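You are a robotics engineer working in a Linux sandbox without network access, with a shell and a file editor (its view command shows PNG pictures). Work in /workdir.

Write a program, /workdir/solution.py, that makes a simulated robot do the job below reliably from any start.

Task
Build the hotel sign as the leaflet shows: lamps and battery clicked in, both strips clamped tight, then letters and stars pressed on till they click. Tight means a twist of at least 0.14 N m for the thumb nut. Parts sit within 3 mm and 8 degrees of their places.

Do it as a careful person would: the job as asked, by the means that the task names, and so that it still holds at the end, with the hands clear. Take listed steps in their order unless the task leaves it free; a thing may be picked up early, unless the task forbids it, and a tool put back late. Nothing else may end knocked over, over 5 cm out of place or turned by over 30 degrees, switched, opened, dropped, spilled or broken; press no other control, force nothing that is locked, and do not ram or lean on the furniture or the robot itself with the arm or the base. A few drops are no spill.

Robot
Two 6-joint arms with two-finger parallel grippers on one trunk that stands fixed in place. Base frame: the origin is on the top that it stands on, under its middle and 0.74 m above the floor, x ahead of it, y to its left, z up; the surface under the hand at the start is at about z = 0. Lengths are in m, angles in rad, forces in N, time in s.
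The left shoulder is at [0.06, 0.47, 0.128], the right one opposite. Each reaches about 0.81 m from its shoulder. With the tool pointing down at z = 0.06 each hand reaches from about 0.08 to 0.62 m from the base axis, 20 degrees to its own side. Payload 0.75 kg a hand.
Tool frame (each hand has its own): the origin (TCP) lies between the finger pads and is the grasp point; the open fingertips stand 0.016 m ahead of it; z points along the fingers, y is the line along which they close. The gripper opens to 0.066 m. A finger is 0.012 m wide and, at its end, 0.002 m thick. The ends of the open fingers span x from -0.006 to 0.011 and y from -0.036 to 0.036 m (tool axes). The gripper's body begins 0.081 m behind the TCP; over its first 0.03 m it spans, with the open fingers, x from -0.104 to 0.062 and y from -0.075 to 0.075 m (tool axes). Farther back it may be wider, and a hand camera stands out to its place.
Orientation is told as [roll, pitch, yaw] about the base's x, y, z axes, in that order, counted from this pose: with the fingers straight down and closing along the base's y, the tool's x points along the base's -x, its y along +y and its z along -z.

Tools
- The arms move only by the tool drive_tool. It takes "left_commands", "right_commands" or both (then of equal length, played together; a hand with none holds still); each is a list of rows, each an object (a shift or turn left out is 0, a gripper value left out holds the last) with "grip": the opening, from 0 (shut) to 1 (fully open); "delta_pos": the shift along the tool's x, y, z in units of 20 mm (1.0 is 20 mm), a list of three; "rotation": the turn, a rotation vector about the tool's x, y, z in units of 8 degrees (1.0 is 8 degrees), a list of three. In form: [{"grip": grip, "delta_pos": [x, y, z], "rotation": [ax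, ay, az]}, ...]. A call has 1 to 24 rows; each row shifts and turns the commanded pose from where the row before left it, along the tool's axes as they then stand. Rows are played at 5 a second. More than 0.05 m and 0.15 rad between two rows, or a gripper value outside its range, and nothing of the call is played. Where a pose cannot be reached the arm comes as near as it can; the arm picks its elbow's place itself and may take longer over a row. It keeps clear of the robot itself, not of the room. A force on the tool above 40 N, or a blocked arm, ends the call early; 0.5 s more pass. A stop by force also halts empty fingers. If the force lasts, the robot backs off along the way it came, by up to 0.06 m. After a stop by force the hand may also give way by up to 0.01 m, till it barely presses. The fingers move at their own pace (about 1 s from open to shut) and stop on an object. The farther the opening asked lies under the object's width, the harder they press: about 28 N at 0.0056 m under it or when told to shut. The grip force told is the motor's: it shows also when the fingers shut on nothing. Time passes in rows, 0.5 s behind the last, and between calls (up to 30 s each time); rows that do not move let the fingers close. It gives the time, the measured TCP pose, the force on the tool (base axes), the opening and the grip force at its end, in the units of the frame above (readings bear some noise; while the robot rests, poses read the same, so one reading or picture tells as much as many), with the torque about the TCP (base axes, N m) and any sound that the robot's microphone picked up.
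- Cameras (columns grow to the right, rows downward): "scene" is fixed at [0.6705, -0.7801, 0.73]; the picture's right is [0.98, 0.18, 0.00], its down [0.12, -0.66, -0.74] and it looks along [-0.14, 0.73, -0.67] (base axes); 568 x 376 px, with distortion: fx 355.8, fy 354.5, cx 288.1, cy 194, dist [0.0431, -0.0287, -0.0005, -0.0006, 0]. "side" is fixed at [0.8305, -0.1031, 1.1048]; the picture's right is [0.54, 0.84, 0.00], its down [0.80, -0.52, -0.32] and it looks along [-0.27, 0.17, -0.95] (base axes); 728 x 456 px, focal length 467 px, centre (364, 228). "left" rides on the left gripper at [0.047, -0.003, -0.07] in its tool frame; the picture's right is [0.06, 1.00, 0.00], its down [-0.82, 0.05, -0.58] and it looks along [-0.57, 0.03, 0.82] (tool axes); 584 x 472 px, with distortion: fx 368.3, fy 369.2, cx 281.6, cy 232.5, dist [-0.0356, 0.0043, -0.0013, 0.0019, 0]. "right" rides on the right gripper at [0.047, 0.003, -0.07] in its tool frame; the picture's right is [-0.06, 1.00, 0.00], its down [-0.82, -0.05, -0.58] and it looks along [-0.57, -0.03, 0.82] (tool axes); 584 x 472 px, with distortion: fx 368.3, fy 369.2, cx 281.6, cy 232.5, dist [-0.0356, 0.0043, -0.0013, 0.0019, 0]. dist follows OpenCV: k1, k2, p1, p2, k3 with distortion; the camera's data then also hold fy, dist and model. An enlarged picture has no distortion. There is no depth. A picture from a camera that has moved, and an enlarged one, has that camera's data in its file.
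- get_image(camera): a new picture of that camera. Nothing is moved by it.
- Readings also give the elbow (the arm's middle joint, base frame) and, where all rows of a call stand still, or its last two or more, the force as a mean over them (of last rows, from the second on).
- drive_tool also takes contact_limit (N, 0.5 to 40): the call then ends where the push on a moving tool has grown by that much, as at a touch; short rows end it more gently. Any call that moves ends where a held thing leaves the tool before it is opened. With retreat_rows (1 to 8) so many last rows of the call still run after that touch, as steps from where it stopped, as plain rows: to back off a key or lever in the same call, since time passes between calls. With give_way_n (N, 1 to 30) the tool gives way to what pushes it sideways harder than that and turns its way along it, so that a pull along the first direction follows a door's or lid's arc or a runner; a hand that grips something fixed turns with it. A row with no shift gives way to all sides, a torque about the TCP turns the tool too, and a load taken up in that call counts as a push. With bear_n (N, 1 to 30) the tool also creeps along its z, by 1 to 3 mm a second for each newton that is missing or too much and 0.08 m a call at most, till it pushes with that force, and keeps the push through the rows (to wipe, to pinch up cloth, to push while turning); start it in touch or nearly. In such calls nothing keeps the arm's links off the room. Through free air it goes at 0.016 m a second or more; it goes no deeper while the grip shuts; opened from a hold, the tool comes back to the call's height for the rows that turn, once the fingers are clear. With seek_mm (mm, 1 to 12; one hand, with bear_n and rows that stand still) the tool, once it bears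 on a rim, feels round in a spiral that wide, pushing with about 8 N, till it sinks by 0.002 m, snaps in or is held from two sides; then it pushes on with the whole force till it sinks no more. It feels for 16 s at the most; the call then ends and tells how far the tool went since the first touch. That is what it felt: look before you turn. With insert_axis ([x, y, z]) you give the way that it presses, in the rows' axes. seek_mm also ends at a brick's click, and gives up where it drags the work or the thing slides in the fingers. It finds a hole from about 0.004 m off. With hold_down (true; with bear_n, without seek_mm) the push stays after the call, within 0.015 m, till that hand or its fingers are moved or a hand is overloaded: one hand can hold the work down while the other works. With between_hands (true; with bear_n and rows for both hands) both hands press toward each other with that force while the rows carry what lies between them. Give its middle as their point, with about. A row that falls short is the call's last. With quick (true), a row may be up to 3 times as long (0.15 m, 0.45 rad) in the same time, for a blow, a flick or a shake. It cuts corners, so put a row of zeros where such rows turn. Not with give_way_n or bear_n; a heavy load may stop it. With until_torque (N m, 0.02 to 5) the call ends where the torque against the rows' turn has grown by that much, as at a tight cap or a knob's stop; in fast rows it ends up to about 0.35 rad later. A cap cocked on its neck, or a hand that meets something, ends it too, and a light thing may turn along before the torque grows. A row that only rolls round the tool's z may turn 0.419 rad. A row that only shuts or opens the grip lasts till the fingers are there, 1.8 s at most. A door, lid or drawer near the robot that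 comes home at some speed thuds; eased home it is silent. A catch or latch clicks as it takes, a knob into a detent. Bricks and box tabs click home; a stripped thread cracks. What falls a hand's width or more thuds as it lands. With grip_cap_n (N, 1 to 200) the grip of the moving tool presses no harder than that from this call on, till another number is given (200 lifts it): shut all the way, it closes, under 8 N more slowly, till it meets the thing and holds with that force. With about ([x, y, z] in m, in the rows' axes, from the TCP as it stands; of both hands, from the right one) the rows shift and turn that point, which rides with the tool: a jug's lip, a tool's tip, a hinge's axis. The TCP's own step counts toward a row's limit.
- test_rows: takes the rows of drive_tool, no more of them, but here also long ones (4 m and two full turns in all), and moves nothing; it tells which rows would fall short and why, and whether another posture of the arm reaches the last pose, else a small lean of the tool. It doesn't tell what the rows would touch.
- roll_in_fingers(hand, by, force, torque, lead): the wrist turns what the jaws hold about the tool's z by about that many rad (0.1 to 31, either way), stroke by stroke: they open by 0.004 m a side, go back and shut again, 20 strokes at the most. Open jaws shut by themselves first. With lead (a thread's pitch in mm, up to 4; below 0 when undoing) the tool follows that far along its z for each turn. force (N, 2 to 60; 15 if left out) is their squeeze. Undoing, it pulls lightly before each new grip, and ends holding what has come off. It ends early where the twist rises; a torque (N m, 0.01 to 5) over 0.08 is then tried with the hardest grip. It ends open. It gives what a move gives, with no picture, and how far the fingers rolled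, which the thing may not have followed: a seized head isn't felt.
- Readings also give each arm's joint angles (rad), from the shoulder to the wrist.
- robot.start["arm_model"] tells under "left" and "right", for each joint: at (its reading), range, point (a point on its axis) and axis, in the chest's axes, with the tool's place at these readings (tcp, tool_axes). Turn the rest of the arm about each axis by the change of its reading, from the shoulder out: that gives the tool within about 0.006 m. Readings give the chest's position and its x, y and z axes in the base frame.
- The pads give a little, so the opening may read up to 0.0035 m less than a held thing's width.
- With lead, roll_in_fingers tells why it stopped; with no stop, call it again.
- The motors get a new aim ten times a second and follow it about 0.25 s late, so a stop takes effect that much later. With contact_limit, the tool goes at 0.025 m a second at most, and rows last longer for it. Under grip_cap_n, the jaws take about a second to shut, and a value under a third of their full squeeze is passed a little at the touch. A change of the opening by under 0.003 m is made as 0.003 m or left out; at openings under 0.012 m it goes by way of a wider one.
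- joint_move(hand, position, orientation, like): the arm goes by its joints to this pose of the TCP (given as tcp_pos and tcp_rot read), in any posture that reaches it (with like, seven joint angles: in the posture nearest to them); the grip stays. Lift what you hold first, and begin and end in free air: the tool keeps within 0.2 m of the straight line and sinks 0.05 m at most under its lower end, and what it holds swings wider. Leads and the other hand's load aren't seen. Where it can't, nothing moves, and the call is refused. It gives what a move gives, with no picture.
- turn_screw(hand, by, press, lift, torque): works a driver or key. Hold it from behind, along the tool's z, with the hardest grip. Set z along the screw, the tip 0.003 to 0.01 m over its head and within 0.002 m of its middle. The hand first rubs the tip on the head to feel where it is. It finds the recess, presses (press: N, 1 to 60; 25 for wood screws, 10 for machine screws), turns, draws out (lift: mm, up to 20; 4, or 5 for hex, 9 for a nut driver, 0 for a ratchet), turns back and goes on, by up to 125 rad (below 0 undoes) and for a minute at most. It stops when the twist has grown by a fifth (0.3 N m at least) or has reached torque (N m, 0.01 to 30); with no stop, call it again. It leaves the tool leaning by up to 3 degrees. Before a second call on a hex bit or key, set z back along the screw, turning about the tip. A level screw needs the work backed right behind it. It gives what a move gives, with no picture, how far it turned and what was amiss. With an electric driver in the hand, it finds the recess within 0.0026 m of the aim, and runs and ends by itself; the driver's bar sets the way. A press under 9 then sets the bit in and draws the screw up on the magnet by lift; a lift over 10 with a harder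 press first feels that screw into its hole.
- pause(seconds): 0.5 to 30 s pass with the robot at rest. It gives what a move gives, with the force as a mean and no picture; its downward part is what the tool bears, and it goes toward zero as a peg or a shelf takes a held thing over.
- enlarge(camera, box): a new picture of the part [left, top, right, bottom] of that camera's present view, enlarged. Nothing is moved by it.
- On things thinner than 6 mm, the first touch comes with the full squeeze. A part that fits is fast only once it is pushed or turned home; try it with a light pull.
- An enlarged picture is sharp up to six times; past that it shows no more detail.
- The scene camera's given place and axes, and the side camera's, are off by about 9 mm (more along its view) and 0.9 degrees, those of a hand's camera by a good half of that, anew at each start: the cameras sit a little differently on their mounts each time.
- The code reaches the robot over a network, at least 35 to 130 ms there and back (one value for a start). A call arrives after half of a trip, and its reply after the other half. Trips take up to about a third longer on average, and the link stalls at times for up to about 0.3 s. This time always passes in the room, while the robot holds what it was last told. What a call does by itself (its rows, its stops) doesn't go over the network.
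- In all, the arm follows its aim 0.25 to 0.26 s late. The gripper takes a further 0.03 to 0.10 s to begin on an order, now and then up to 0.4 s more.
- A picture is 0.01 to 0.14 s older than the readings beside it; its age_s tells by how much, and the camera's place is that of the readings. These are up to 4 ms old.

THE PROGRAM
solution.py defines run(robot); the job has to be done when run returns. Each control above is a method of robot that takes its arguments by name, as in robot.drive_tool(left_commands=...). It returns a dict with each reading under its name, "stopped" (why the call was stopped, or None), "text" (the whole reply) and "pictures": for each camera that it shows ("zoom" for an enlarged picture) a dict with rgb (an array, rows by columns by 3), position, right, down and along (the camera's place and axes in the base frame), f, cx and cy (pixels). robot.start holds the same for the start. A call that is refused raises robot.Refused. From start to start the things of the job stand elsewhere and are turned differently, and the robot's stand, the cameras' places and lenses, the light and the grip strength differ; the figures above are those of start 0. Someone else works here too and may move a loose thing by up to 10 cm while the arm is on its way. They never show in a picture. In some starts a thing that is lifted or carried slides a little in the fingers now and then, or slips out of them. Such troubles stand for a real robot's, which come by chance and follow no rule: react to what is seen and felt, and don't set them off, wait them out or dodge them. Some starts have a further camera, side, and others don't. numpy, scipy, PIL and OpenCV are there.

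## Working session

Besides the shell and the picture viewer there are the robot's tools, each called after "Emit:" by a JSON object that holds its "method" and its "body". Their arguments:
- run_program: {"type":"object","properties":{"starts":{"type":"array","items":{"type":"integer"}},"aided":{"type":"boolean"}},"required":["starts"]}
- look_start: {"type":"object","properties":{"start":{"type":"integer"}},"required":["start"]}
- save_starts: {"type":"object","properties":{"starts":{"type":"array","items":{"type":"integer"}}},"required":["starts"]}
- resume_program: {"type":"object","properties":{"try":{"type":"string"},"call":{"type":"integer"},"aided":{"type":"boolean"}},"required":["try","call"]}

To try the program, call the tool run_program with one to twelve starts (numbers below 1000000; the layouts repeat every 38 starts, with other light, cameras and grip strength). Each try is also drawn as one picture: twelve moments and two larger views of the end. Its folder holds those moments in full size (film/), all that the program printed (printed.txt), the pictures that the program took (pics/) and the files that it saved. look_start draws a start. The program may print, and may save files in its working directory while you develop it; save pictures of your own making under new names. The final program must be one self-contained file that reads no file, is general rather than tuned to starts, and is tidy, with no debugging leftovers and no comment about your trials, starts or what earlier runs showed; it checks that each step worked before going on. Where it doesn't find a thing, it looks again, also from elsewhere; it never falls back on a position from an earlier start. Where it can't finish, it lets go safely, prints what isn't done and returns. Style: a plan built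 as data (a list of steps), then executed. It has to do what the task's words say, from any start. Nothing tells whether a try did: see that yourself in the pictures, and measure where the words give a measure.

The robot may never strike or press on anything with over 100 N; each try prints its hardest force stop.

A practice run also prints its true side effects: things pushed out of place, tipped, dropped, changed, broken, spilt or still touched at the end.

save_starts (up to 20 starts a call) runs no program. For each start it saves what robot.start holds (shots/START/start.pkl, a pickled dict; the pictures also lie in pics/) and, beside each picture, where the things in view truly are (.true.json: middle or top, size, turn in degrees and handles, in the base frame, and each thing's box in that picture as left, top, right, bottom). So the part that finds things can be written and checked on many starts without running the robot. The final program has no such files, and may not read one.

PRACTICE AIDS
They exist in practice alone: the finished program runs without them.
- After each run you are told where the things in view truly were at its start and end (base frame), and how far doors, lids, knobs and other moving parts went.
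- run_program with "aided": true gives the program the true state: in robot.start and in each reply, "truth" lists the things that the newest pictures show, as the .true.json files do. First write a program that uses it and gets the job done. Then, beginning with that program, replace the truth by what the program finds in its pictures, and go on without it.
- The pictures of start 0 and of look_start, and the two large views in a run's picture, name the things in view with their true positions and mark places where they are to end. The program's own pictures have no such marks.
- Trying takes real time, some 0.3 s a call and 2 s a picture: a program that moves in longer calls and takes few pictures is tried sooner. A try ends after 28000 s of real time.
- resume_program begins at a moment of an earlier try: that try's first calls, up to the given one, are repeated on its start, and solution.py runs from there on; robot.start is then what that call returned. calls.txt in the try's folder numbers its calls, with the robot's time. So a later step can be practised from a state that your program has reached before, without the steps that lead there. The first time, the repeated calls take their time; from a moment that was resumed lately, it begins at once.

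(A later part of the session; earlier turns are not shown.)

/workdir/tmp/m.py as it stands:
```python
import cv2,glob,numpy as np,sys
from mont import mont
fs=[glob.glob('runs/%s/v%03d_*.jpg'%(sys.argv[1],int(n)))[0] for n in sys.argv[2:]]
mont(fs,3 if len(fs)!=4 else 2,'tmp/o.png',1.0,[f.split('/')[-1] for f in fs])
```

```bash
cd /workdir && cat src/f_world.py src/g_scout.py
```

```text
# ---------------------------------------------------------------- what stands where

AREA = (0.10, 0.80, -0.72, 0.68)
COUNT = {"case": 1, "leaflet": 1, "board": 2, "star strip": 1, "letter strip": 1, "bar": 2,
         "battery": 1, "nut": 2, "lamp": 4, **dict.fromkeys("HOTEL", 1), "star": 3}
SYMMETRY = {"board": 2, "bar": 2, "battery": 2, "lamp": 2, "H": 2, "O": 2, "star": 5, "nut": 6}
LOOKALIKES = {"case": ((0, math.pi),), "star strip": ((0, math.pi), (0.06, 0), (-0.06, 0))}
FURNITURE = ("case", "leaflet", "board")
MARGINS = (1, 2, 4, 7, 11, 14)
LEVEL = spread((3, 3, 1.5), (0.7, 0.7, 4))
TOPPLED = 60 * DEG


def leaning(x, y, yaw):
    """The frame of the leaflet with the middle of its lower edge at x, y."""
    return flat(x, y, 3 * MM, yaw) @ frame(rz(TURN / 4) @ rx(60 * DEG))


def level(T, z=None):
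    return flat(*T[:2, 3], T[2, 3] if z is None else z, yaw_of(T))


def grounded(shape, T):
    """Poses of a shape, raised or lowered till its lowest point is at height 0."""
    return shifted(T, -apply(T, shape.point)[..., 2:].min(-2) * UP)


def lies_of(kind):
    """How a thing may be turned after a fall."""
    rolls = np.array((90,) if kind == "nut" else (25, 48) if kind in RAILED[:2] else (40, 90)) * DEG
    rolls = np.r_[rolls, -rolls] if SYMMETRY.get(kind, 1) % 2 else rolls
    lies = rx(rolls) if kind == "nut" else np.concatenate([rx(rolls), ry(rolls)])
    return [lie for lie in lies if np.ptp(SHAPES[kind].point @ lie[2]) < 0.056] + [DOWN] * (kind in SOCKETS)


class Thing:
    def __init__(self, kind, pose):
        self.kind, self.pose, self.origin, self.shape, self.misses = kind, pose, pose, HANDLED[kind], 0

    @property
    def middle(self):
        return apply(self.pose, UP * self.shape.top / 2)

    def hull(self, view):
        return cv2.convexHull(view.pixels(self.shape.point, self.pose).astype(np.float32))


class Relief:
    """The height of everything on the table, on a grid of 1 mm, widened by each of the margins."""

    STEP = 0.25 * MM

    def __init__(self, things):
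        self.corner = np.array(AREA[::2])
        size = np.round((np.array(AREA[1::2]) - self.corner) / MM).astype(int)
        height = np.zeros(size[::-1], np.float32)
        for thing in things:
            T, shape = thing.pose, thing.shape
            if tilt_of(T) < 5 * DEG:
                M = np.c_[T[:2, :2] * shape.CELL, T[:2, :2] @ shape.corner + T[:2, 3] - self.corner] / MM
                layer = cv2.warpAffine(shape.height, M, tuple(size), flags=cv2.INTER_NEAREST, borderValue=-1)
                np.maximum(height, layer + np.float32(T[2, 3]), out=height)
            elif thing.kind != "leaflet":
                P = apply(T, shape.point)
                hull = cv2.convexHull(np.round((P[:, :2] - self.corner) / MM).astype(np.int32))
                np.maximum(height, cv2.fillConvexPoly(np.zeros_like(height), hull, P[:, 2].max()), out=height)
        height = cv2.convertScaleAbs(height, alpha=1 / self.STEP)
        self.maps = np.array([height] + [cv2.dilate(height, disc(r)) for r in MARGINS])
        self.leaflets = [inv(t.pose) for t in things if t.kind == "leaflet"]

    def height(self, P, margin=-1):
        j, i = np.moveaxis(np.round((P[..., :2] - self.corner) / MM).astype(int), -1, 0)
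        return self.STEP * self.maps[margin + 1, i.clip(0, self.maps.shape[1] - 1), j.clip(0, self.maps.shape[2] - 1)]

    def from_leaflet(self, P):
        gap = np.full(P.shape[:-1], np.inf)
        for T in self.leaflets:
            local = apply(T, P)
            gap = np.minimum(gap, np.linalg.norm(local - local.clip((-0.21, 0, -0.01), (0.21, 0.297, 0)), axis=-1))
        return gap

    def gaps(self, hand, T, opening):
        """How far the gripper stays above the table's things, with three margins, and how far
        gripper and arm stay from the leaflet."""
        points, finger, margin = GRIPPER
        P = apply(T, points) + finger * (T[:, :3, 1] * np.reshape(opening, (-1, 1)) / 2)[:, None]
        bottom = P[..., 2] - np.take(MARGINS, margin) * 0.4 * MM
        over = [(bottom - self.height(P, np.minimum(margin + k, 5))).min(-1) for k in range(3)]
        middles, radii = hand.spheres(hand.ik(T))
        beside = np.minimum(self.from_leaflet(P).min(-1) - 5 * MM, (self.from_leaflet(middles) - radii).min(-1))
        return over, beside

    def cost(self, hand, T, opening, wary=6 * MM):
        """How awkward each of these poses of the tool is; infinite where it can't be taken."""
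        shape = T.shape[:-2]
        T, opening = T.reshape(-1, 4, 4), np.broadcast_to(opening, shape).ravel()
        cost = hand.strain(T)
        reached = np.flatnonzero(np.isfinite(cost))
        for part in (reached[i:i + 300] for i in range(0, len(reached), 300)):
            over, beside = self.gaps(hand, T[part], opening[part])
            extra = 0.5 * (over[1] < -MM) + 0.3 * (over[2] < -MM) + 40 * np.maximum(wary + 0.015 - beside, 0)
            cost[part] += np.where((over[0] < -MM) | (beside < wary), np.inf, extra)
        return cost.reshape(shape)


class World:
    def __init__(self):
        self.things, self.built, self.reliefs = [], [], {}

    def of(self, kind):
        return [t for t in self.things if t.kind == kind]

    def build(self, built):
        """Note which parts are on the case, each with its seat."""
        self.built, shape = built, case_shape()
        for kind, seat in built:
            shape.add(SHAPES[kind], seat, round(seat[1, 3] / MM / ROW) * (kind not in ("lamp", "battery")))
            for part, x in BORNE.get(kind, ()):
                for pin in np.add(SOCKETS[part], (x, seat[1, 3] / MM)):
                    shape.solid(ring(*pin, 4 if part == "star" else 2.5), RIM + STRIP + 7)
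        self.of("case")[0].shape = shape.done()

    def mark_tray(self):
        """The board that the strips lie on has rails."""
        for board in self.of("board"):
            for strip in self.of("star strip"):
                x, y, _ = apply(inv(board.pose), strip.pose[:3, 3])
                if abs(x) < 0.15 and abs(y) < 0.125 and board.shape is not TRAY:
                    board.shape, board.pose = TRAY, board.pose @ flat(0, 0, 0, math.pi * (y > 0))

    def relief(self, *without):
        things = [t for t in self.things if t not in without]
        key = tuple((t.shape, t.pose.round(3).tobytes()) for t in things)
        relief = self.reliefs.pop(key, None) or Relief(things)
        self.reliefs = dict(list(self.reliefs.items())[-3:] + [(key, relief)])
        return relief

    def ground(self):
        return self.relief(*(t for t in self.things if t.kind not in FURNITURE))

    def floor(self, kind, T):
        """The height at which a thing of this kind comes to lie at T."""
        if kind in FURNITURE:
            return 0.0
        P = apply(T, SHAPES[kind].point)
        return float(np.percentile(self.ground().height(P if kind in RAILED else (P + 3 * T[:3, 3]) / 4), 97))

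    def settle(self, view, kind, T, cov):
        """Fit a loose thing that is near T as one that lies level, or else tilted or on its side."""
        shape = SHAPES[kind]
        if kind == "leaflet":
            return view.track(shape, T, cov + spread(2, 1))
        pivot, eye = flat(0, 0, -shape.top), view.camera[:3, 3]
        ray = apply(T, UP * shape.top / 2) + UP * shape.top / 2 - eye
        flip = FLIPS[kind] if kind in FLIPS and T[2, 2] < -0.85 else np.eye(4)
        rest = level(T @ flip)
        for _ in range(2):
            z = self.floor(kind, rest)
            rest = flat(*(eye + ray * (z + shape.top - eye[2]) / ray[2])[:2], z, yaw_of(rest))
        fit = view.track(shape, rest @ flip, carry(cov + carry(LEVEL, pivot), flip), 2)
        tilted = tilt_of(T) > 5 * DEG
        if kind in FURNITURE or not 0.25 * (not tilted) <= fit.support < (0.75 if kind in RAILED[:2] else 0.9):
            return fit
        others, tilting = [], spread((2, 2, 3), (*np.minimum(0.6 / shape.high[::-1], 12), 4))
        if tilt_of(T) > TOPPLED:
            others.append(view.track(shape, T, carry(cov + LEVEL, inv(level(T)) @ T), 3))
        else:
            if tilted or fit.support < 0.7 or self.uneven(kind, fit.pose):
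                others += [view.track(shape, S, cov + carry(tilting, pivot), 3) for S in [fit.pose] + [T] * tilted]
            for k in (-1, 1) * (kind in ("lamp", "battery")):
                roll = frame(rx(k * TURN / 4), (0, k * shape.top / 2, shape.high[1]))
                others.append(view.track(shape, level(fit.pose, z) @ roll, carry(cov + LEVEL + spread(2, 0), roll), 3))
        others = [f for f in others
                  if f.evidence > 1.15 * fit.evidence and tilt_of(f.pose) > 5 * DEG and f.pose[2, 3] > -5 * MM]
        return max(others, key=lambda f: f.support + 0.04 * f.pose[:3, 2] @ T[:3, 2], default=fit)

    def uneven(self, kind, T):
        """Whether there is an edge or another thing here that a thing could be propped on."""
        size = norm(SHAPES[kind].high)
        others = (t for t in self.things if t.kind not in FURNITURE)
        beside = any(0.012 < norm(t.pose[:2, 3] - T[:2, 3]) < size + min(norm(t.shape.high), 0.03) for t in others)
        return beside or np.ptp(self.ground().height(apply(T, SHAPES[kind].point * 1.4))) > 2 * MM

    def guesses(self, view, kind, shape=None, fallen=False):
        """Places in a picture where a thing of this kind may be, each with a score."""
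        shape = shape or SHAPES[kind]
        if kind == "leaflet":
            plans = (Plan(view, leaning(x, 0, a * DEG), (-0.6, 0.6, -0.15, 0.4), 4 * MM)
                     for x, a in zip(*every((0.26, 0.29, 0.32, 0.35, 0.38), (-14, 0, 14))))
            found = [g for plan in plans for g in plan.search(shape, 0, np.arange(-9, 10, 3) * DEG, 1, 100)]
            return [(s, leaning(*(T[:3, 3] - T[:3, 1] * (T[2, 3] - 3 * MM) / T[2, 1])[:2], yaw_of(T) - TURN / 4))
                    for s, T in sorted(found, key=lambda g: -g[0])[:3]]
        radius, span = norm(shape.high - shape.low) / 2, TURN / (1 if fallen else SYMMETRY.get(kind, 1))
        cell, points = (1.5 * MM, 50) if radius < 0.1 else (4 * MM, 110)
        yaws = np.linspace(0, span, math.ceil(span * radius / (2.5 * cell)), endpoint=False)
        if fallen:
            return [g for z in (13 * MM, 36 * MM) for lie in lies_of(kind)
                    for g in view.plan(z, AREA, cell).search(shape, lie[2, 2] * shape.top / 2, yaws, 2, points, lie)]
        z, height = {"case": (14 * MM, 14 * MM), "board": (6 * MM, 6 * MM)}.get(kind, (19 * MM, shape.top))
        return view.plan(z, AREA, cell).search(shape, height, yaws, 8, points)

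    def find(self, views, wanted, doubt=spread(0, 0), anywhere=False):
        """Look in these pictures for so many more things of each kind, and note them. What may lie
        anywhere may have fallen, also onto the case."""
        guesses, kinds = [], [kind for kind in wanted if wanted[kind] > 0]
        for view in views:
            view.seeming = self.lookalikes(view, kinds) if anywhere else []
            guesses += [(score, kind, fallen, view, T) for kind in kinds for fallen in range(1 + anywhere)
                        for score, T in self.guesses(view, kind, fallen=fallen)
                        if score > 0.3 and not self.taken(view, kind, T, anywhere)]
            view.plans.clear()
        fits, tried = [], Counter()
        for score, kind, fallen, view, T in sorted(guesses, key=lambda g: -g[0]):
            if tried[kind, fallen] < 4 + 3 * wanted[kind]:
                tried[kind, fallen] += 1
                fit = self.settle(view, kind, T, doubt + fallen * spread(4, 2))
                for x, yaw in () if fallen and fit.support < 0.55 else LOOKALIKES.get(kind, ()):
                    other = self.settle(view, kind, fit.pose @ flat(x, 0, 0, yaw), doubt)
                    fit = other if other.support > fit.support and other.evidence > 0.7 * fit.evidence else fit
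                whole = fit.share > 0.3 if kind in FURNITURE else fit.share > 0.6 and not self.sunk(kind, fit.pose)
                if fit.support > 0.6 and whole:
                    fits.append((fit.support * min(fit.share, 1) ** 0.35 * fit.evidence ** 0.15, kind, view, fit))
        wanted, found = dict(wanted), []
        for _, kind, view, fit in sorted(fits, key=lambda f: -f[0]):
            if wanted[kind] > 0 and not self.taken(view, kind, fit.pose, anywhere):
                wanted[kind] -= 1
                found.append(Thing(kind, fit.pose))
                self.things.append(found[-1])
        return found

    def verify(self, views, thing):
        """Correct the pose of a loose thing from a picture, or forget the thing if it doesn't show there."""
        for view in views:
            fit = self.settle(view, thing.kind, thing.pose, spread((4, 4, 2.5), (0.5, 0.5, 2)))
            if fit.support > 0.55 and fit.share > 0.2:
                thing.pose = self.facing(view, thing.kind, fit.pose)
                return True
        self.things.remove(thing)
        return False

    @staticmethod
    def facing(view, kind, T):
        """The pose T or the same turned upside down, as the sockets that show or don't show tell."""
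        rising = T[:3, 2] @ unit(view.camera[:3, 3] - T[:3, 3])
        if kind not in SOCKETS or abs(rising) < 0.45:
            return T
        turned = view.track(SHAPES[kind], T @ FLIPS[kind], spread(3, 5)).pose
        under, over = (turned, T) if rising > 0 else (T, turned)
        radii = (1.5, 6.5) if kind == "star" else (0.9, 3.8)
        P = np.array([[ring(x, y, radius) for radius in radii] for x, y in SOCKETS[kind]]) * MM
        uv = view.pixels(P @ np.eye(2, 3), under)
        uv = uv[view.usable(uv).all((1, 2))]
        if not len(uv):
            return T
        hole, face = view.sample(uv).max(-1).swapaxes(0, 1)
        return under if (np.median(hole, 1) < 0.85 * np.percentile(face, 20, 1)).all() else over

    def drop(self, thing):
        """Note that a thing that was let go has fallen onto the face that was nearest to level."""
        R = thing.pose[:3, :3]
        axis = np.abs(R[2]).argmax()
        for _ in range(2):
            R = rexp(np.cross(R[:, axis] * np.sign(R[2, axis]), UP)) @ R
        T = grounded(thing.shape, frame(R, thing.middle - R[:, 2] * thing.shape.top / 2))
        thing.pose = shifted(T, UP * self.floor(thing.kind, T))

    def doubtful(self, view):
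        """The loose things that a picture should show but doesn't."""
        shown = [t for t in self.things if t.kind not in ("case", "leaflet") and view.looks_down_on(t.middle)
                 and view.usable(view.pixels(t.shape.point, t.pose)).mean() > (0.4 if t.kind == "board" else 0.8)]
        return [t for t in shown if self.settle(view, t.kind, t.pose, spread(2, 2)).support < 0.55]

    def sunk(self, kind, T):
        """Whether a thing at T would be inside the table, the case or a part that is built in."""
        shape = SHAPES[kind]
        P = apply(T, shape.point - 2 * MM * (shape.face + shape.other))
        return T[2, 3] < -8 * MM or np.mean(self.ground().height(P) - P[:, 2] > 4 * MM) > 0.4

    def lookalikes(self, view, kinds):
        """What seem to be loose things of these kinds on the case: those that are built in, and bare prints."""
        case = self.of("case")[0]
        things = [Thing(kind, case.pose @ seat) for kind, seat in self.built if kind in kinds]
        prints = [(kind, seat @ flat(x * MM, 0, STRIP * MM)) for base, seat in self.built
                  for kind, x in BORNE.get(base, ()) if kind in kinds]
        seen = prints and view.track(case.shape, case.pose, spread((3, 3, 1), (0.5, 0.5, 1)))
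        for kind, place in prints:
            fit = view.fit(PRINTS[kind], seen.pose @ place, spread((0.8, 0.8, 0.3), (0.2, 0.2, 0.5)), (3, 2))
            if seen.support < 0.5 or fit.share < 0.7 or fit.support > 0.72:
                things.append(Thing(kind, case.pose @ above(place, -SHAPES[kind].top)))
        return things

    def taken(self, view, kind, T, anywhere):
        """Whether something known already shows where this thing would be, or the room behind the table."""
        uv = tuple(view.pixels(UP * SHAPES[kind].top, T))
        if kind in ("case", "leaflet"):
            return False
        if kind == "board":
            return any(norm(t.pose[:3, 3] - T[:3, 3]) < 0.25 for t in self.things if t.kind in ("board", "case"))
        others = [t for t in self.things if t.kind != "board" and not (anywhere and t.kind == "case")]
        others += [t for t in view.seeming if t.kind == kind]
        covered = any(cv2.pointPolygonTest(t.hull(view), uv, True) > -4 for t in others)
        return covered or not view.looks_down_on(T[:3, 3])


# ---------------------------------------------------------------- getting about and looking round

class Trouble(Exception):
    """Something did not go as it should; the step may be tried again."""


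class OutOfReach(Trouble):
    """The case has to stand elsewhere for this step."""


# Views of the case (distance, slant, turn), and of each side of the table (x, y, distance).
CASE_VIEWS = ((0.25, 30, 0.9), (0.22, 45, 0), (0.25, 30, -0.9), (0.3, 15, 1.6), (0.3, 15, -1.6))
LOOKOUTS = ((0.52, 0.30, 0.42), (0.60, 0.18, 0.30), (0.60, 0.40, 0.30), (0.53, 0.50, 0.33), (0.40, 0.38, 0.30),
            (0.40, 0.14, 0.30))


class Scout:
    """Moves the hands through free air and keeps the picture of the world up to date."""

    def __init__(self, robot):
        self.robot, self.world = robot, World()
        self.hands = self.left, self.right = Hand(robot, "left"), Hand(robot, "right")
        self.calibration = Calibration(self.hands)
        self.expected = dict(COUNT)

    @property
    def case(self):
        return self.world.of("case")[0]

    def missing(self, *kinds):
        return {kind: self.expected[kind] - len(self.world.of(kind)) for kind in kinds or self.expected}

    # moving

    def headroom(self, hand, path):
        """The least room that a hand and its load have along a path of joint angles."""
        relief = self.world.relief(hand.load)
        q = np.vstack([np.linspace(a, b, 4 + int(14 * np.abs(b - a).max())) for a, b in zip(path, path[1:])])
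        T = hand.fk(q + hand.error)
        over, beside = relief.gaps(hand, T, hand.width)
        room = np.minimum(over[2] - 0.012, beside - 0.006)
        if hand.load:
            P = apply(T @ hand.hold, hand.load.shape.point[::7])
            room = np.minimum(room, np.minimum(P[..., 2] - relief.height(P, 5), relief.from_leaflet(P)).min(-1) - 0.012)
        return room.min() - min(room[0], room[-1], 0)

    def travel(self, hand, T):
        """Take a hand to T by its joints, raising the arm on the way as far as is needed."""
        for other in self.hands:
            if other is not hand:
                self.park(other)
        self.swing(hand, T)

    def swing(self, hand, T):
        self.rise(hand)
        start, goal, paths = hand.q, hand.joints_for(T), []
        for lift in (0, 0.08, 0.16, 0.3, 0.5):
            up = np.array([0, -lift, 0, 0, 0, 0])
            paths += [[start, goal]] if not lift else [[start, goal + up, goal], [start, start + up, goal],
                                                        [start, start + up, goal + up, goal]]
        for q in max(paths, key=lambda path: min(self.headroom(hand, path), -1e-4))[1:]:
            q, hand.parked = np.clip(q, LOW, HIGH), False
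            if hand.jump(q + hand.lag.mean(0))["stopped"] and norm(hand.q - q) > 0.1:
                raise Trouble(f"the arm was stopped on its way: {hand.reply['stopped']}")

    def rise(self, hand, height=CLEAR):
        start, way = hand.pose, height - hand.tip[2]
        if way > 0.008:
            hand.glide(above(start, min(way, 0.03)), above(start, way))

    def park(self, hand):
        if not hand.parked:
            self.swing(hand, tool_at((0.37, 0.45 * hand.side, 0.22), hand.side * -0.3))
            hand.parked = True

    # looking

    def viewpoint(self, hand, point, distance, slant=0.0, heading=None):
        """A pose from which the hand's camera has this point in its view."""
        yaw, lean, far = every(np.arange(24) * 15 * DEG, np.arange(-15, 41, 5) * DEG, (1, 1.2, 1.5))
        T = tool_at((0, 0, 0), yaw, lean)
        camera = T @ hand.mount
        ray = camera[:, :3, :3] @ unit(np.array([0, -0.1, 1]))
        T = shifted(T, np.asarray(point) - (distance * far)[:, None] * ray - camera[:, :3, 3])
        cost = 3 * np.abs(np.arccos(-ray[:, 2]) - slant) + 4 * (far - 1) + 0.2 * np.abs(hand.ik(T) - hand.q).max(1)
        cost += 0.4 * self.world.relief().cost(hand, T, OPEN, 0.025)
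        cost += np.where(apply(T, TIP[None])[:, 0, 2] < CLEAR, np.inf, 0)
        if heading is not None:
            cost += 2 * np.abs(wrap(yaw - heading))
        return T[cost.argmin()] if np.isfinite(cost.min()) else None

    def peek(self, hand, point, distance, slant=0.0, heading=None):
        """Go and take a picture of a point; a list with that picture, or an empty one."""
        T = self.viewpoint(hand, point, distance, slant, heading)
        if T is None:
            return []
        self.travel(hand, T)
        hand.spread()
        return [hand.look()]

    def see_case(self, hand, view, doubt=spread((3, 3, 0.5), (0.3, 0.3, 1)), moved=1.5, anew=True):
        """Find the case in a picture, anew if it isn't where it was, and learn from it. It may have
        been moved by about so many mm."""
        case = self.case
        unsure = self.calibration.unsure(hand, case.pose)
        fit = view.track(case.shape, case.pose, doubt + unsure)
        if anew and fit.support < 0.62:
            starts = [case.pose] + [T for _, T in self.world.guesses(view, case.kind, case.shape)[:3]]
            starts += [T @ flat(0, 0, 0, math.pi) for T in starts[1:]]
            wide = spread((8, 8, 1), (0.3, 0.3, 3)) + unsure
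            fits = [view.track(case.shape, level(T, 0), wide) for T in starts]
            other = max(fits, key=lambda f: f.support * f.share ** 0.3)
            fit = other if other.support > max(fit.support + 0.08, 0.6) else fit
        if fit.support < (0.5 if anew else 0.38):
            return None
        seen = self.calibration.learn(hand, view, fit, moved)
        case.pose = level(seen, 0)
        return seen

    def calibrate(self, hand):
        heading = math.atan2(*(self.case.pose[:3, 3] - hand.shoulder)[1::-1])
        seen = 0
        for distance, slant, turn in CASE_VIEWS:
            if seen < 3:
                for view in self.peek(hand, self.case.pose[:3, 3], distance, slant * DEG, heading + turn * hand.side):
                    seen += self.see_case(hand, view, moved=0) is not None
        if seen < 2:
            raise Trouble(f"the {hand.name} hand's camera can't make out the case")

    def find_case(self):
        for hand in (self.right, self.left):
            for y in (-0.04, -0.16, 0.08):
                for view in self.peek(hand, (0.52, y, 0), 0.36, 20 * DEG):
                    if self.world.find([view], {"case": 1}, spread((5, 5, 8), (4, 4, 0))):
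                        return self.see_case(hand, view, spread(8, 3))
        raise Trouble("the case is nowhere to be seen")

    def find_leaflet(self, hand):
        """The arms pass close over the leaflet's corners, so its place has to be known well."""
        world = self.world
        rough = world.of("leaflet")
        middle = np.mean([apply(t.pose, (0, 0.06, 0)) for t in rough], 0)
        for shift in (0, 0.12, -0.12):
            views = self.peek(hand, middle + (0, shift, 0), 0.36, 15 * DEG)
            if world.find(views, {"leaflet": 1}, spread((10, 4, 4), 1.5)):
                world.things = [t for t in world.things if t not in rough]
                return

    def find_all(self, views, anywhere=False):
        world = self.world
        for view in views:
            for leaflet in world.of("leaflet"):
                view.hide(leaflet.hull(view))
        world.find(views, self.missing("board"), spread((3, 3, 1), 1))
        world.find(views, self.missing(*RAILED[:2]), spread((3, 3, 8), 0), anywhere)
        world.mark_tray()
        world.find(views, {kind: n for kind, n in self.missing().items() if kind not in FURNITURE}, anywhere=anywhere)

    def nearer(self, point):
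        return min(self.hands, key=lambda hand: norm(point - hand.shoulder))

    def confirm(self, thing):
        """Look at a thing from near by; tells whether it is there."""
        distance = 0.15 + norm(thing.shape.high)
        return self.world.verify(self.peek(self.nearer(thing.middle), thing.middle, distance, 20 * DEG), thing)

    def seek(self, place, distance, slant, anywhere):
        """Look at a place for missing things. What is no longer seen there, or is seen anew, gets a closer look."""
        world = self.world
        for view in self.peek(self.nearer(place), place, distance, slant):
            for thing in world.doubtful(view) if anywhere else ():
                self.confirm(thing)
            known = list(world.things)
            self.find_all([view], anywhere)
            for thing in [t for t in world.things if t not in known]:
                self.confirm(thing)

    def hunt(self, kind, near, tries, anywhere):
        """Look for a missing thing from ever more places, beginning with those near a point."""
        places = [np.r_[near[:2], 0]] + list(stack(*every((0.3, 0.42, 0.54, 0.66), np.arange(-0.54, 0.55, 0.12)), 0))
        for k, place in enumerate(sorted(places, key=lambda p: norm(p - places[0]))[:tries]):
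            if self.missing(kind)[kind] > 0:
                self.seek(place, 0.25, 27 * DEG * (k % 2), anywhere)

    def home(self, kind):
        """The middle of the board on which a kind is handed out."""
        kin = [t.origin[:3, 3] for t in self.world.things if (t.kind in ON_TRAY) == (kind in ON_TRAY)]
        places = [t.pose[:3, 3] for t in self.world.of("board")] or [self.case.pose[:3, 3]]
        return max(places, key=lambda place: sum(norm(p - place) < 0.18 for p in kin))

    def survey(self):
        world = self.world
        if not world.find([View(self.robot.start["pictures"]["scene"])], {"leaflet": 1}, spread((12, 8, 8), 2)):
            world.things += [Thing("leaflet", leaning(x, y, 0)) for x in (0.29, 0.35) for y in (-0.17, 0.17)]
        self.find_case()
        views = []
        for hand in (self.right, self.left):
            self.calibrate(hand)
            if hand is self.right:
                self.find_leaflet(hand)
            views += [view for x, y, distance in LOOKOUTS for view in self.peek(hand, (x, y * hand.side, 0), distance)]
        self.find_all(views)
        for kind in self.expected:
            if kind not in FURNITURE:
                self.hunt(kind, self.home(kind), 10, False)
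```

```bash
cd /workdir && export PYTHONPATH=$PYTHONPATH:. && python3 tmp/m.py runs/033_start40 96 97 100 101 102 119 && cat tmp/m.py && cat src/i_build.py | sed -n 1,260p
```

```text
Traceback (most recent call last):
  File "/workdir/tmp/m.py", line 3, in <module>
    fs=[glob.glob('runs/%s/v%03d_*.jpg'%(sys.argv[1],int(n)))[0] for n in sys.argv[2:]]
        ~~~~~~~~~~~~~~~~~~~~~~~~~~~~~~~~~~~~~~~~~~~~~~~~~~~~~^^^
IndexError: list index out of range
```

View /workdir/tmp/o.png

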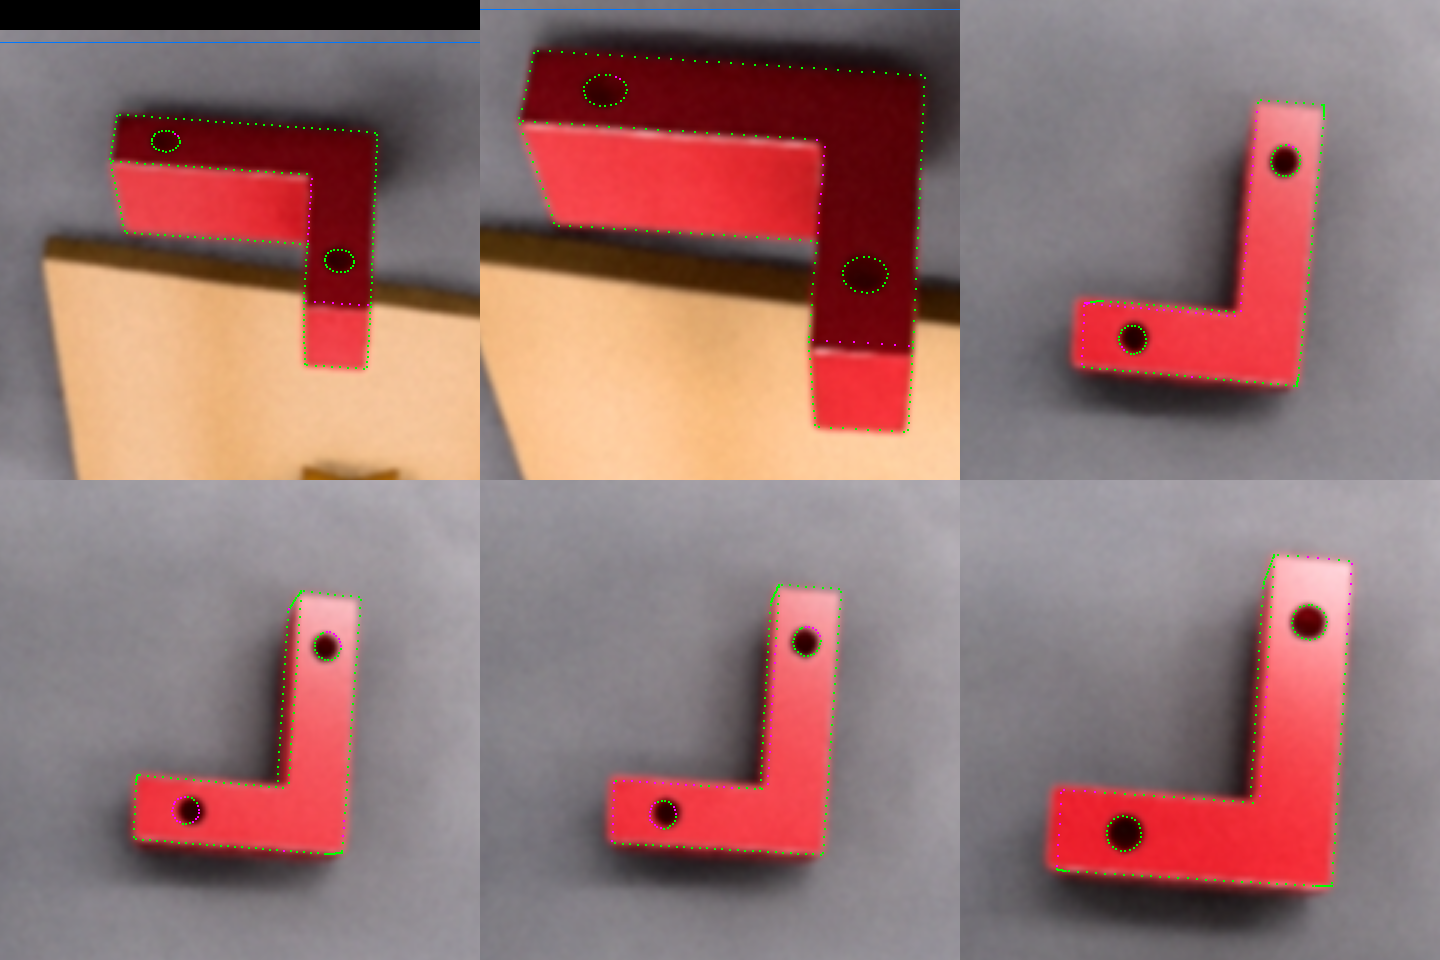

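```bash
cd /workdir && export PYTHONPATH=$PYTHONPATH:. && python3 tmp/m.py 033_start40 96 97 100 101 102 119 && cat tmp/m.py && cat src/i_build.py | sed -n 1,260p
```

```text
import cv2,glob,numpy as np,sys
from mont import mont
fs=[glob.glob('runs/%s/v%03d_*.jpg'%(sys.argv[1],int(n)))[0] for n in sys.argv[2:]]
mont(fs,3 if len(fs)!=4 else 2,'tmp/o.png',1.0,[f.split('/')[-1] for f in fs])


# ---------------------------------------------------------------- handling the parts

# How far above its seat a part first meets its pegs, how far it is lowered from there, and below
# which height it is surely on them (mm).
ENTRY = {"lamp": (6.4, 4, 3.7), "battery": (6.4, 4, 3.7), "letter strip": (13, 7, 8), "star strip": (13, 7, 8),
         "bar": (20, 7, 6), "nut": (10.3, 8, 7.2), "star": (6.7, 4, 4.3), **dict.fromkeys(OUTLINES, (7, 4, 4.3))}
THUMB = {"O": [(-12, 0), (12, 0)], "E": [(-12, 0)], "L": [(-10, -2), (-2, -13), (-12, 5), (3, -15)]}
FEELING = np.vstack([np.zeros((3, 2)), ring(0, 0, 1.2, 6)[[0, 3, 1, 4, 2, 5]], np.zeros(2)]) * MM
SCRUB = stack(np.linspace(-0.02, 0.02, 48), 0.024 * np.sin(np.arange(1, 49) * TURN / 6)).reshape(4, 12, 2)
PAD = frame(p=UP * 3.5 * MM - TIP)
STILL = spread((0.5, 0.3, 0.5), (0.5, 1, 0.5))
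SLID = spread((3, 1.2, 3), (2, 7, 2.5))
NEAR = spread((1.5, 1.5, 1.5), (0.5, 0.5, 0.6))
SPINDLE = TIP - (0.5 * MM, 0, 0)
SNUG, TIGHT = 0.17, 0.27


class Builder(Planner):
    """The skills. Each checks its result and raises Trouble if that isn't as it should be."""

    def __init__(self, robot):
        super().__init__(robot)
        self.scene, self.trying, self.deeper = np.zeros(3), [], Counter()

    # seeing from near by

    def see_thing(self, hand, thing):
        before = thing.pose
        if not self.world.verify([hand.look()], thing):
            raise Trouble(f"the {thing.kind} isn't where it was")
        return offset(before, thing.pose)

    def see_stance(self, thing):
        """From above, a thing on its side looks alike either way round; so look at its top or its underside."""
        hand, face = self.nearer(thing.middle), thing.pose[:3, 2]
        x, y, _ = face * np.sign(face @ (thing.middle - hand.shoulder))
        for view in self.peek(hand, thing.middle, 0.17, 45 * DEG, math.atan2(y, x)):
            fit = view.track(SHAPES[thing.kind], thing.pose, spread(3, 2))
            thing.pose = self.world.facing(view, thing.kind, fit.pose)

    def check_load(self, hand):
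        if hand.width < hand.held - 3 * MM:
            raise Trouble(f"the {hand.load.kind} has slipped")

    def see_load(self, hand, doubt=STILL):
        """Find how the part lies in the fingers; gives the picture with that part blanked out."""
        self.check_load(hand)
        view, load = hand.look(), hand.load
        fit = view.track(load.shape, hand.pose @ hand.hold, carry(doubt, PAD @ hand.hold))
        if fit.support < max(0.55, hand.support - 0.1):
            slid = view.track(load.shape, hand.pose @ hand.hold, carry(doubt + 2 * SLID, PAD @ hand.hold), 5)
            fit = slid if slid.support > fit.support + 0.08 else fit
        if fit.support < 0.4:
            raise Trouble(f"the {load.kind} can't be made out in the fingers")
        hand.hold, hand.support, load.pose = inv(hand.pose) @ fit.pose, fit.support, fit.pose
        view.hide(load.hull(view))
        return view

    def see_seat(self, hand, view, kind, seat, anew=False):
        """The frame of a seat, from the case and, for what goes on a strip, from that strip."""
        case = self.see_case(hand, view, NEAR * (4 if anew else 1), anew=anew)
        if case is None:
            raise Trouble("the case can't be made out")
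        base = "star strip" if kind == "star" else "letter strip" if kind in OUTLINES else None
        if base:
            for other, place in self.world.built:
                if place[2, 3] > (RIM + 2) * MM:
                    view.hide(Thing(other, case @ place).hull(view))
            place = dict(self.world.built)[base]
            fit = view.fit(SHAPES[base], case @ place, spread((0.7, 0.7, 0.3), (0.1, 0.1, 0.2)), (4, 3, 2))
            case = fit.pose @ flat(0, -np.sign(place[1, 3]) * ROW * MM, -RIM * MM)
        return case @ seat

    def sight(self, hand, seat, anew=False):
        target = self.see_seat(hand, self.see_load(hand), hand.load.kind, seat, anew)
        hand.load.pose = hand.pose @ hand.hold
        return target

    # taking and putting down

    def come_down(self, hand, T, opening):
        hand.glide(T, grip=opening, step=0.015)
        for _ in range(3):
            miss = apply(T, TIP) - hand.tip
            if hand.q[2] < STRETCHED:
                miss[2] = min(miss[2], 0)
            if hand.reply["stopped"] or norm(miss[:2]) < 1.3 * MM and abs(miss[2]) < 2 * MM:
                break
            hand.inch(hand.tip, miss)
        if hand.reply["stopped"] or hand.tip[2] > apply(T, TIP)[2] + 5 * MM:
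            raise Trouble("the fingers met something on their way down")

    def pick(self, thing, seat):
        """Take a thing in the way that suits its seat best, and give the hand that has it."""
        self.scene, sure = thing.middle, False
        for k in range(6):
            if tilt_of(thing.pose) > TOPPLED and not sure:
                sure = True
                self.see_stance(thing)
            hand, T, opening = self.route(thing, seat)
            if not hand:
                if k:
                    raise OutOfReach(f"no way is seen to bring the {thing.kind} to its place")
                if not self.confirm(thing):
                    raise Trouble(f"the {thing.kind} isn't where it seemed to be")
                continue
            grip, self.trying = inv(thing.pose) @ T, [T]
            self.travel(hand, hovering(T, thing.middle))
            hand.spread()
            change = self.see_thing(hand, thing)
            if norm(change[:3]) < 8 * MM and norm(change[3:]) < (6 + 3 * k) * DEG:
                hand.glide(above(thing.pose @ grip, 0.028))
                T, before = thing.pose @ grip, thing.middle
                change = self.see_thing(hand, thing)
                if norm(change[:2]) < 3.5 * MM and norm(change[3:]) < 30 * DEG:
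                    break
        else:
            raise Trouble(f"the {thing.kind} doesn't lie as it seemed to")
        T = thing.pose @ grip if norm(change[3:]) < 5 * DEG else shifted(T, thing.middle - before)
        if opening < hand.width - 0.01:
            hand.grip(opening)
        self.come_down(hand, above(T, -self.deeper[thing.kind]), opening)
        hand.load, hand.hold, hand.support, thing.origin = thing, inv(hand.pose) @ thing.pose, 0.0, thing.pose
        hand.grip(0)
        hand.held = max(hand.width, 8 * MM, min(g[4] for g in GRIPS[thing.kind]) * MM / 2)
        self.check_load(hand)
        self.rise(hand, 0.11 if thing.kind in RAILED[:2] else CLEAR)
        askew = not np.isfinite(firmness(thing.kind, grip[None])[0])
        self.see_load(hand, SLID + askew * spread(1, (8, 4, 15)))
        shallow = (apply(thing.origin @ inv(hand.hold), TIP) - apply(T, TIP))[2]
        self.deeper[thing.kind] = np.clip(self.deeper[thing.kind] + 0.7 * (shallow - 0.7 * MM), 0, 3.5 * MM)
        self.trying = []
        return hand

    def let_go(self, hand):
        """Open the fingers as far as there is room for, and draw the hand back."""
        thing, hand.load = hand.load, None
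        openings = np.minimum(hand.width + np.array([16, 12, 8, 5]) * MM, OPEN)
        over, _ = self.world.relief(thing).gaps(hand, np.tile(above(hand.pose, 2 * MM), (4, 1, 1)), openings)
        hand.grip(openings[np.argmax(np.r_[over[1][:3] >= 0, True])])
        if thing:
            thing.pose = hand.pose @ hand.hold
        self.rise(hand)

    def put(self, hand, pose):
        thing, T = hand.load, pose @ inv(hand.hold)
        self.travel(hand, above(T, CLEAR))
        self.check_load(hand)
        self.scene = pose[:3, 3]
        if self.on_case(pose[:3, 3]):
            view, place = hand.look(), inv(self.case.pose) @ T
            view.hide(Thing(thing.kind, hand.pose @ hand.hold).hull(view))
            case = self.see_case(hand, view, NEAR * 4)
            T = T if case is None else case @ place
        hand.glide(above(T, 0.03), above(T, 0.012))
        miss = apply(above(T, 0.012), TIP) - hand.tip
        if norm(miss[:2]) > 1.5 * MM:
            hand.inch(hand.tip, miss)
        hand.glide(above(T, -MM), step=0.004)
        self.let_go(hand)
        self.world.drop(thing)

    def fetch(self, kind, seat):
        """Get a part of this kind into a hand that can set it in; gives that hand and the seat as
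        turned to suit it. On the way the part may be put down and taken anew."""
        if not self.world.of(kind):
            self.hunt(kind, self.home(kind), 41, True)
        if not self.world.of(kind):
            raise Trouble(f"no {kind} is to be found")
        thing = min(self.world.of(kind), key=lambda t: (
            not self.on_case(t.middle), t.misses, min(ease.grip(t.middle) for ease in self.ease.values())))
        thing.misses += 1
        for _ in range(7 if tilt_of(thing.pose) > TOPPLED else 4):
            hand = self.pick(thing, self.case.pose @ seat)
            _, _, pose, turn = self.onward(hand, thing, inv(hand.hold)[None], np.array([hand.width]), np.zeros(1),
                                           self.case.pose @ seat, 1.0)
            if turn is not None:
                return hand, seat @ turn
            if pose is None:
                raise Trouble(f"the {kind} lies badly in the fingers")
            self.failed.append(thing.origin @ inv(hand.hold))
            self.put(hand, pose)
        raise OutOfReach(f"the {kind} doesn't get into a hand that reaches its place")

    # setting in

    def heights(self, thing, target):
        """How far the lowest and the highest corner of a part's underside are over its seat."""
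        x, y = every(*np.array([thing.shape.low, thing.shape.high]).T * 0.7)
        z = apply(inv(target) @ thing.pose, stack(x, y, 0.0))[:, 2]
        return z.min(), z.max()

    def clearance(self, thing, target):
        return self.heights(thing, target)[0] - ENTRY[thing.kind][0] * MM

    def aim(self, hand, seat, target, aside):
        """Bring the part to where it comes down square on its pegs as the shoulder sinks; gives the
        seat's frame as seen then."""
        thing = hand.load
        for _ in range(6):
            middle, free = thing.pose[:3, 3], self.clearance(thing, target)
            arc, wanted = hand.levers(middle)[:3, 1], free if 1.5 * MM < free < 9 * MM else 5 * MM
            miss = np.r_[(apply(target, np.r_[aside, 0]) - middle + wanted * arc / arc[2])[:2], wanted - free]
            turn = -yaw_of(inv(target) @ thing.pose) * (thing.kind != "nut")
            if norm(miss) + abs(turn) * norm(thing.shape.high) * 0.7 < 0.65 * MM:
                break
            hand.inch(middle, miss, turn)
            target = self.sight(hand, seat)
        return target

    def enter(self, hand, seat):
        """Thread the held part onto its pegs, pressing if it is one that clicks."""
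        thing, bias = hand.load, np.zeros(2)
        top, depth, down = np.array(ENTRY[thing.kind]) * MM
        self.travel(hand, above(self.case.pose @ seat @ inv(hand.hold), CLEAR))
        self.scene = apply(self.case.pose, seat[:3, 3])
        target = self.sight(hand, seat, anew=True)
        for attempt, feeling in enumerate(FEELING):
            askew = tilt_of(inv(target) @ thing.pose) > 3 * DEG or np.ptp(self.heights(thing, target)) > 4 * MM
            for height in (top + 0.02, top + 0.007) if askew or not attempt else ():
                T = above(target @ inv(hand.hold), height)
                if not np.isfinite(hand.strain(T)):
                    raise Trouble(f"the place of the {thing.kind} is no longer within reach")
                hand.glide(T, step=0.015)
                target = self.sight(hand, seat)
            if not np.isfinite(firmness(thing.kind, inv(hand.hold)[None], 3)[0]):
                raise Trouble(f"the {thing.kind} has slid in the fingers")
            aside = bias + feeling
            target = self.aim(hand, seat, target, aside)
            hand.sink(thing.pose[:3, 3], self.heights(thing, target)[1] - top + depth)
            target = self.sight(hand, seat)
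            stands = self.heights(thing, target)[1]
            if stands > top - 2 * MM and (thing.kind == "nut" or thing.kind == "bar" and attempt):
                self.scrub(hand, target)
                target = self.sight(hand, seat)
                if thing.kind == "nut" and self.heights(thing, target)[1] < stands - 3 * MM:
                    return
            if thing.kind not in LAID:
                square = norm((inv(target) @ thing.pose)[:2, 3] - aside) < 1.6 * MM
                most = min(26 + 3 * attempt, 37) if thing.kind in ("lamp", "battery") else 26
                self.press_held(hand, target, most if square else 13)
                if "snap" in hand.heard:
                    return
            elif self.heights(thing, target)[1] < top - 2 * MM:
                height = max(down - 6 * MM, sticking_out(inv(hand.hold)[None])[0] - MM)
                hand.glide(above(target @ inv(hand.hold), height), step=0.005)
            target = self.sight(hand, seat)
            if self.heights(thing, target)[1] < down:
                return
            bias = self.misjudged(hand, target)
            hand.sink(thing.pose[:3, 3], self.clearance(thing, target) - 5 * MM)
            target = self.sight(hand, seat)
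        raise Trouble(f"the {thing.kind} doesn't go on")

    def scrub(self, hand, target):
        """Rub a part that stands on top of its peg to and fro over it, lane by lane, till it drops on."""
        middle = hand.load.pose[:3, 3]
        wrist = hand.q[3:5] + np.linalg.solve(hand.levers(middle)[:2, 3:5], (target[:3, 3] - middle)[:2])
```

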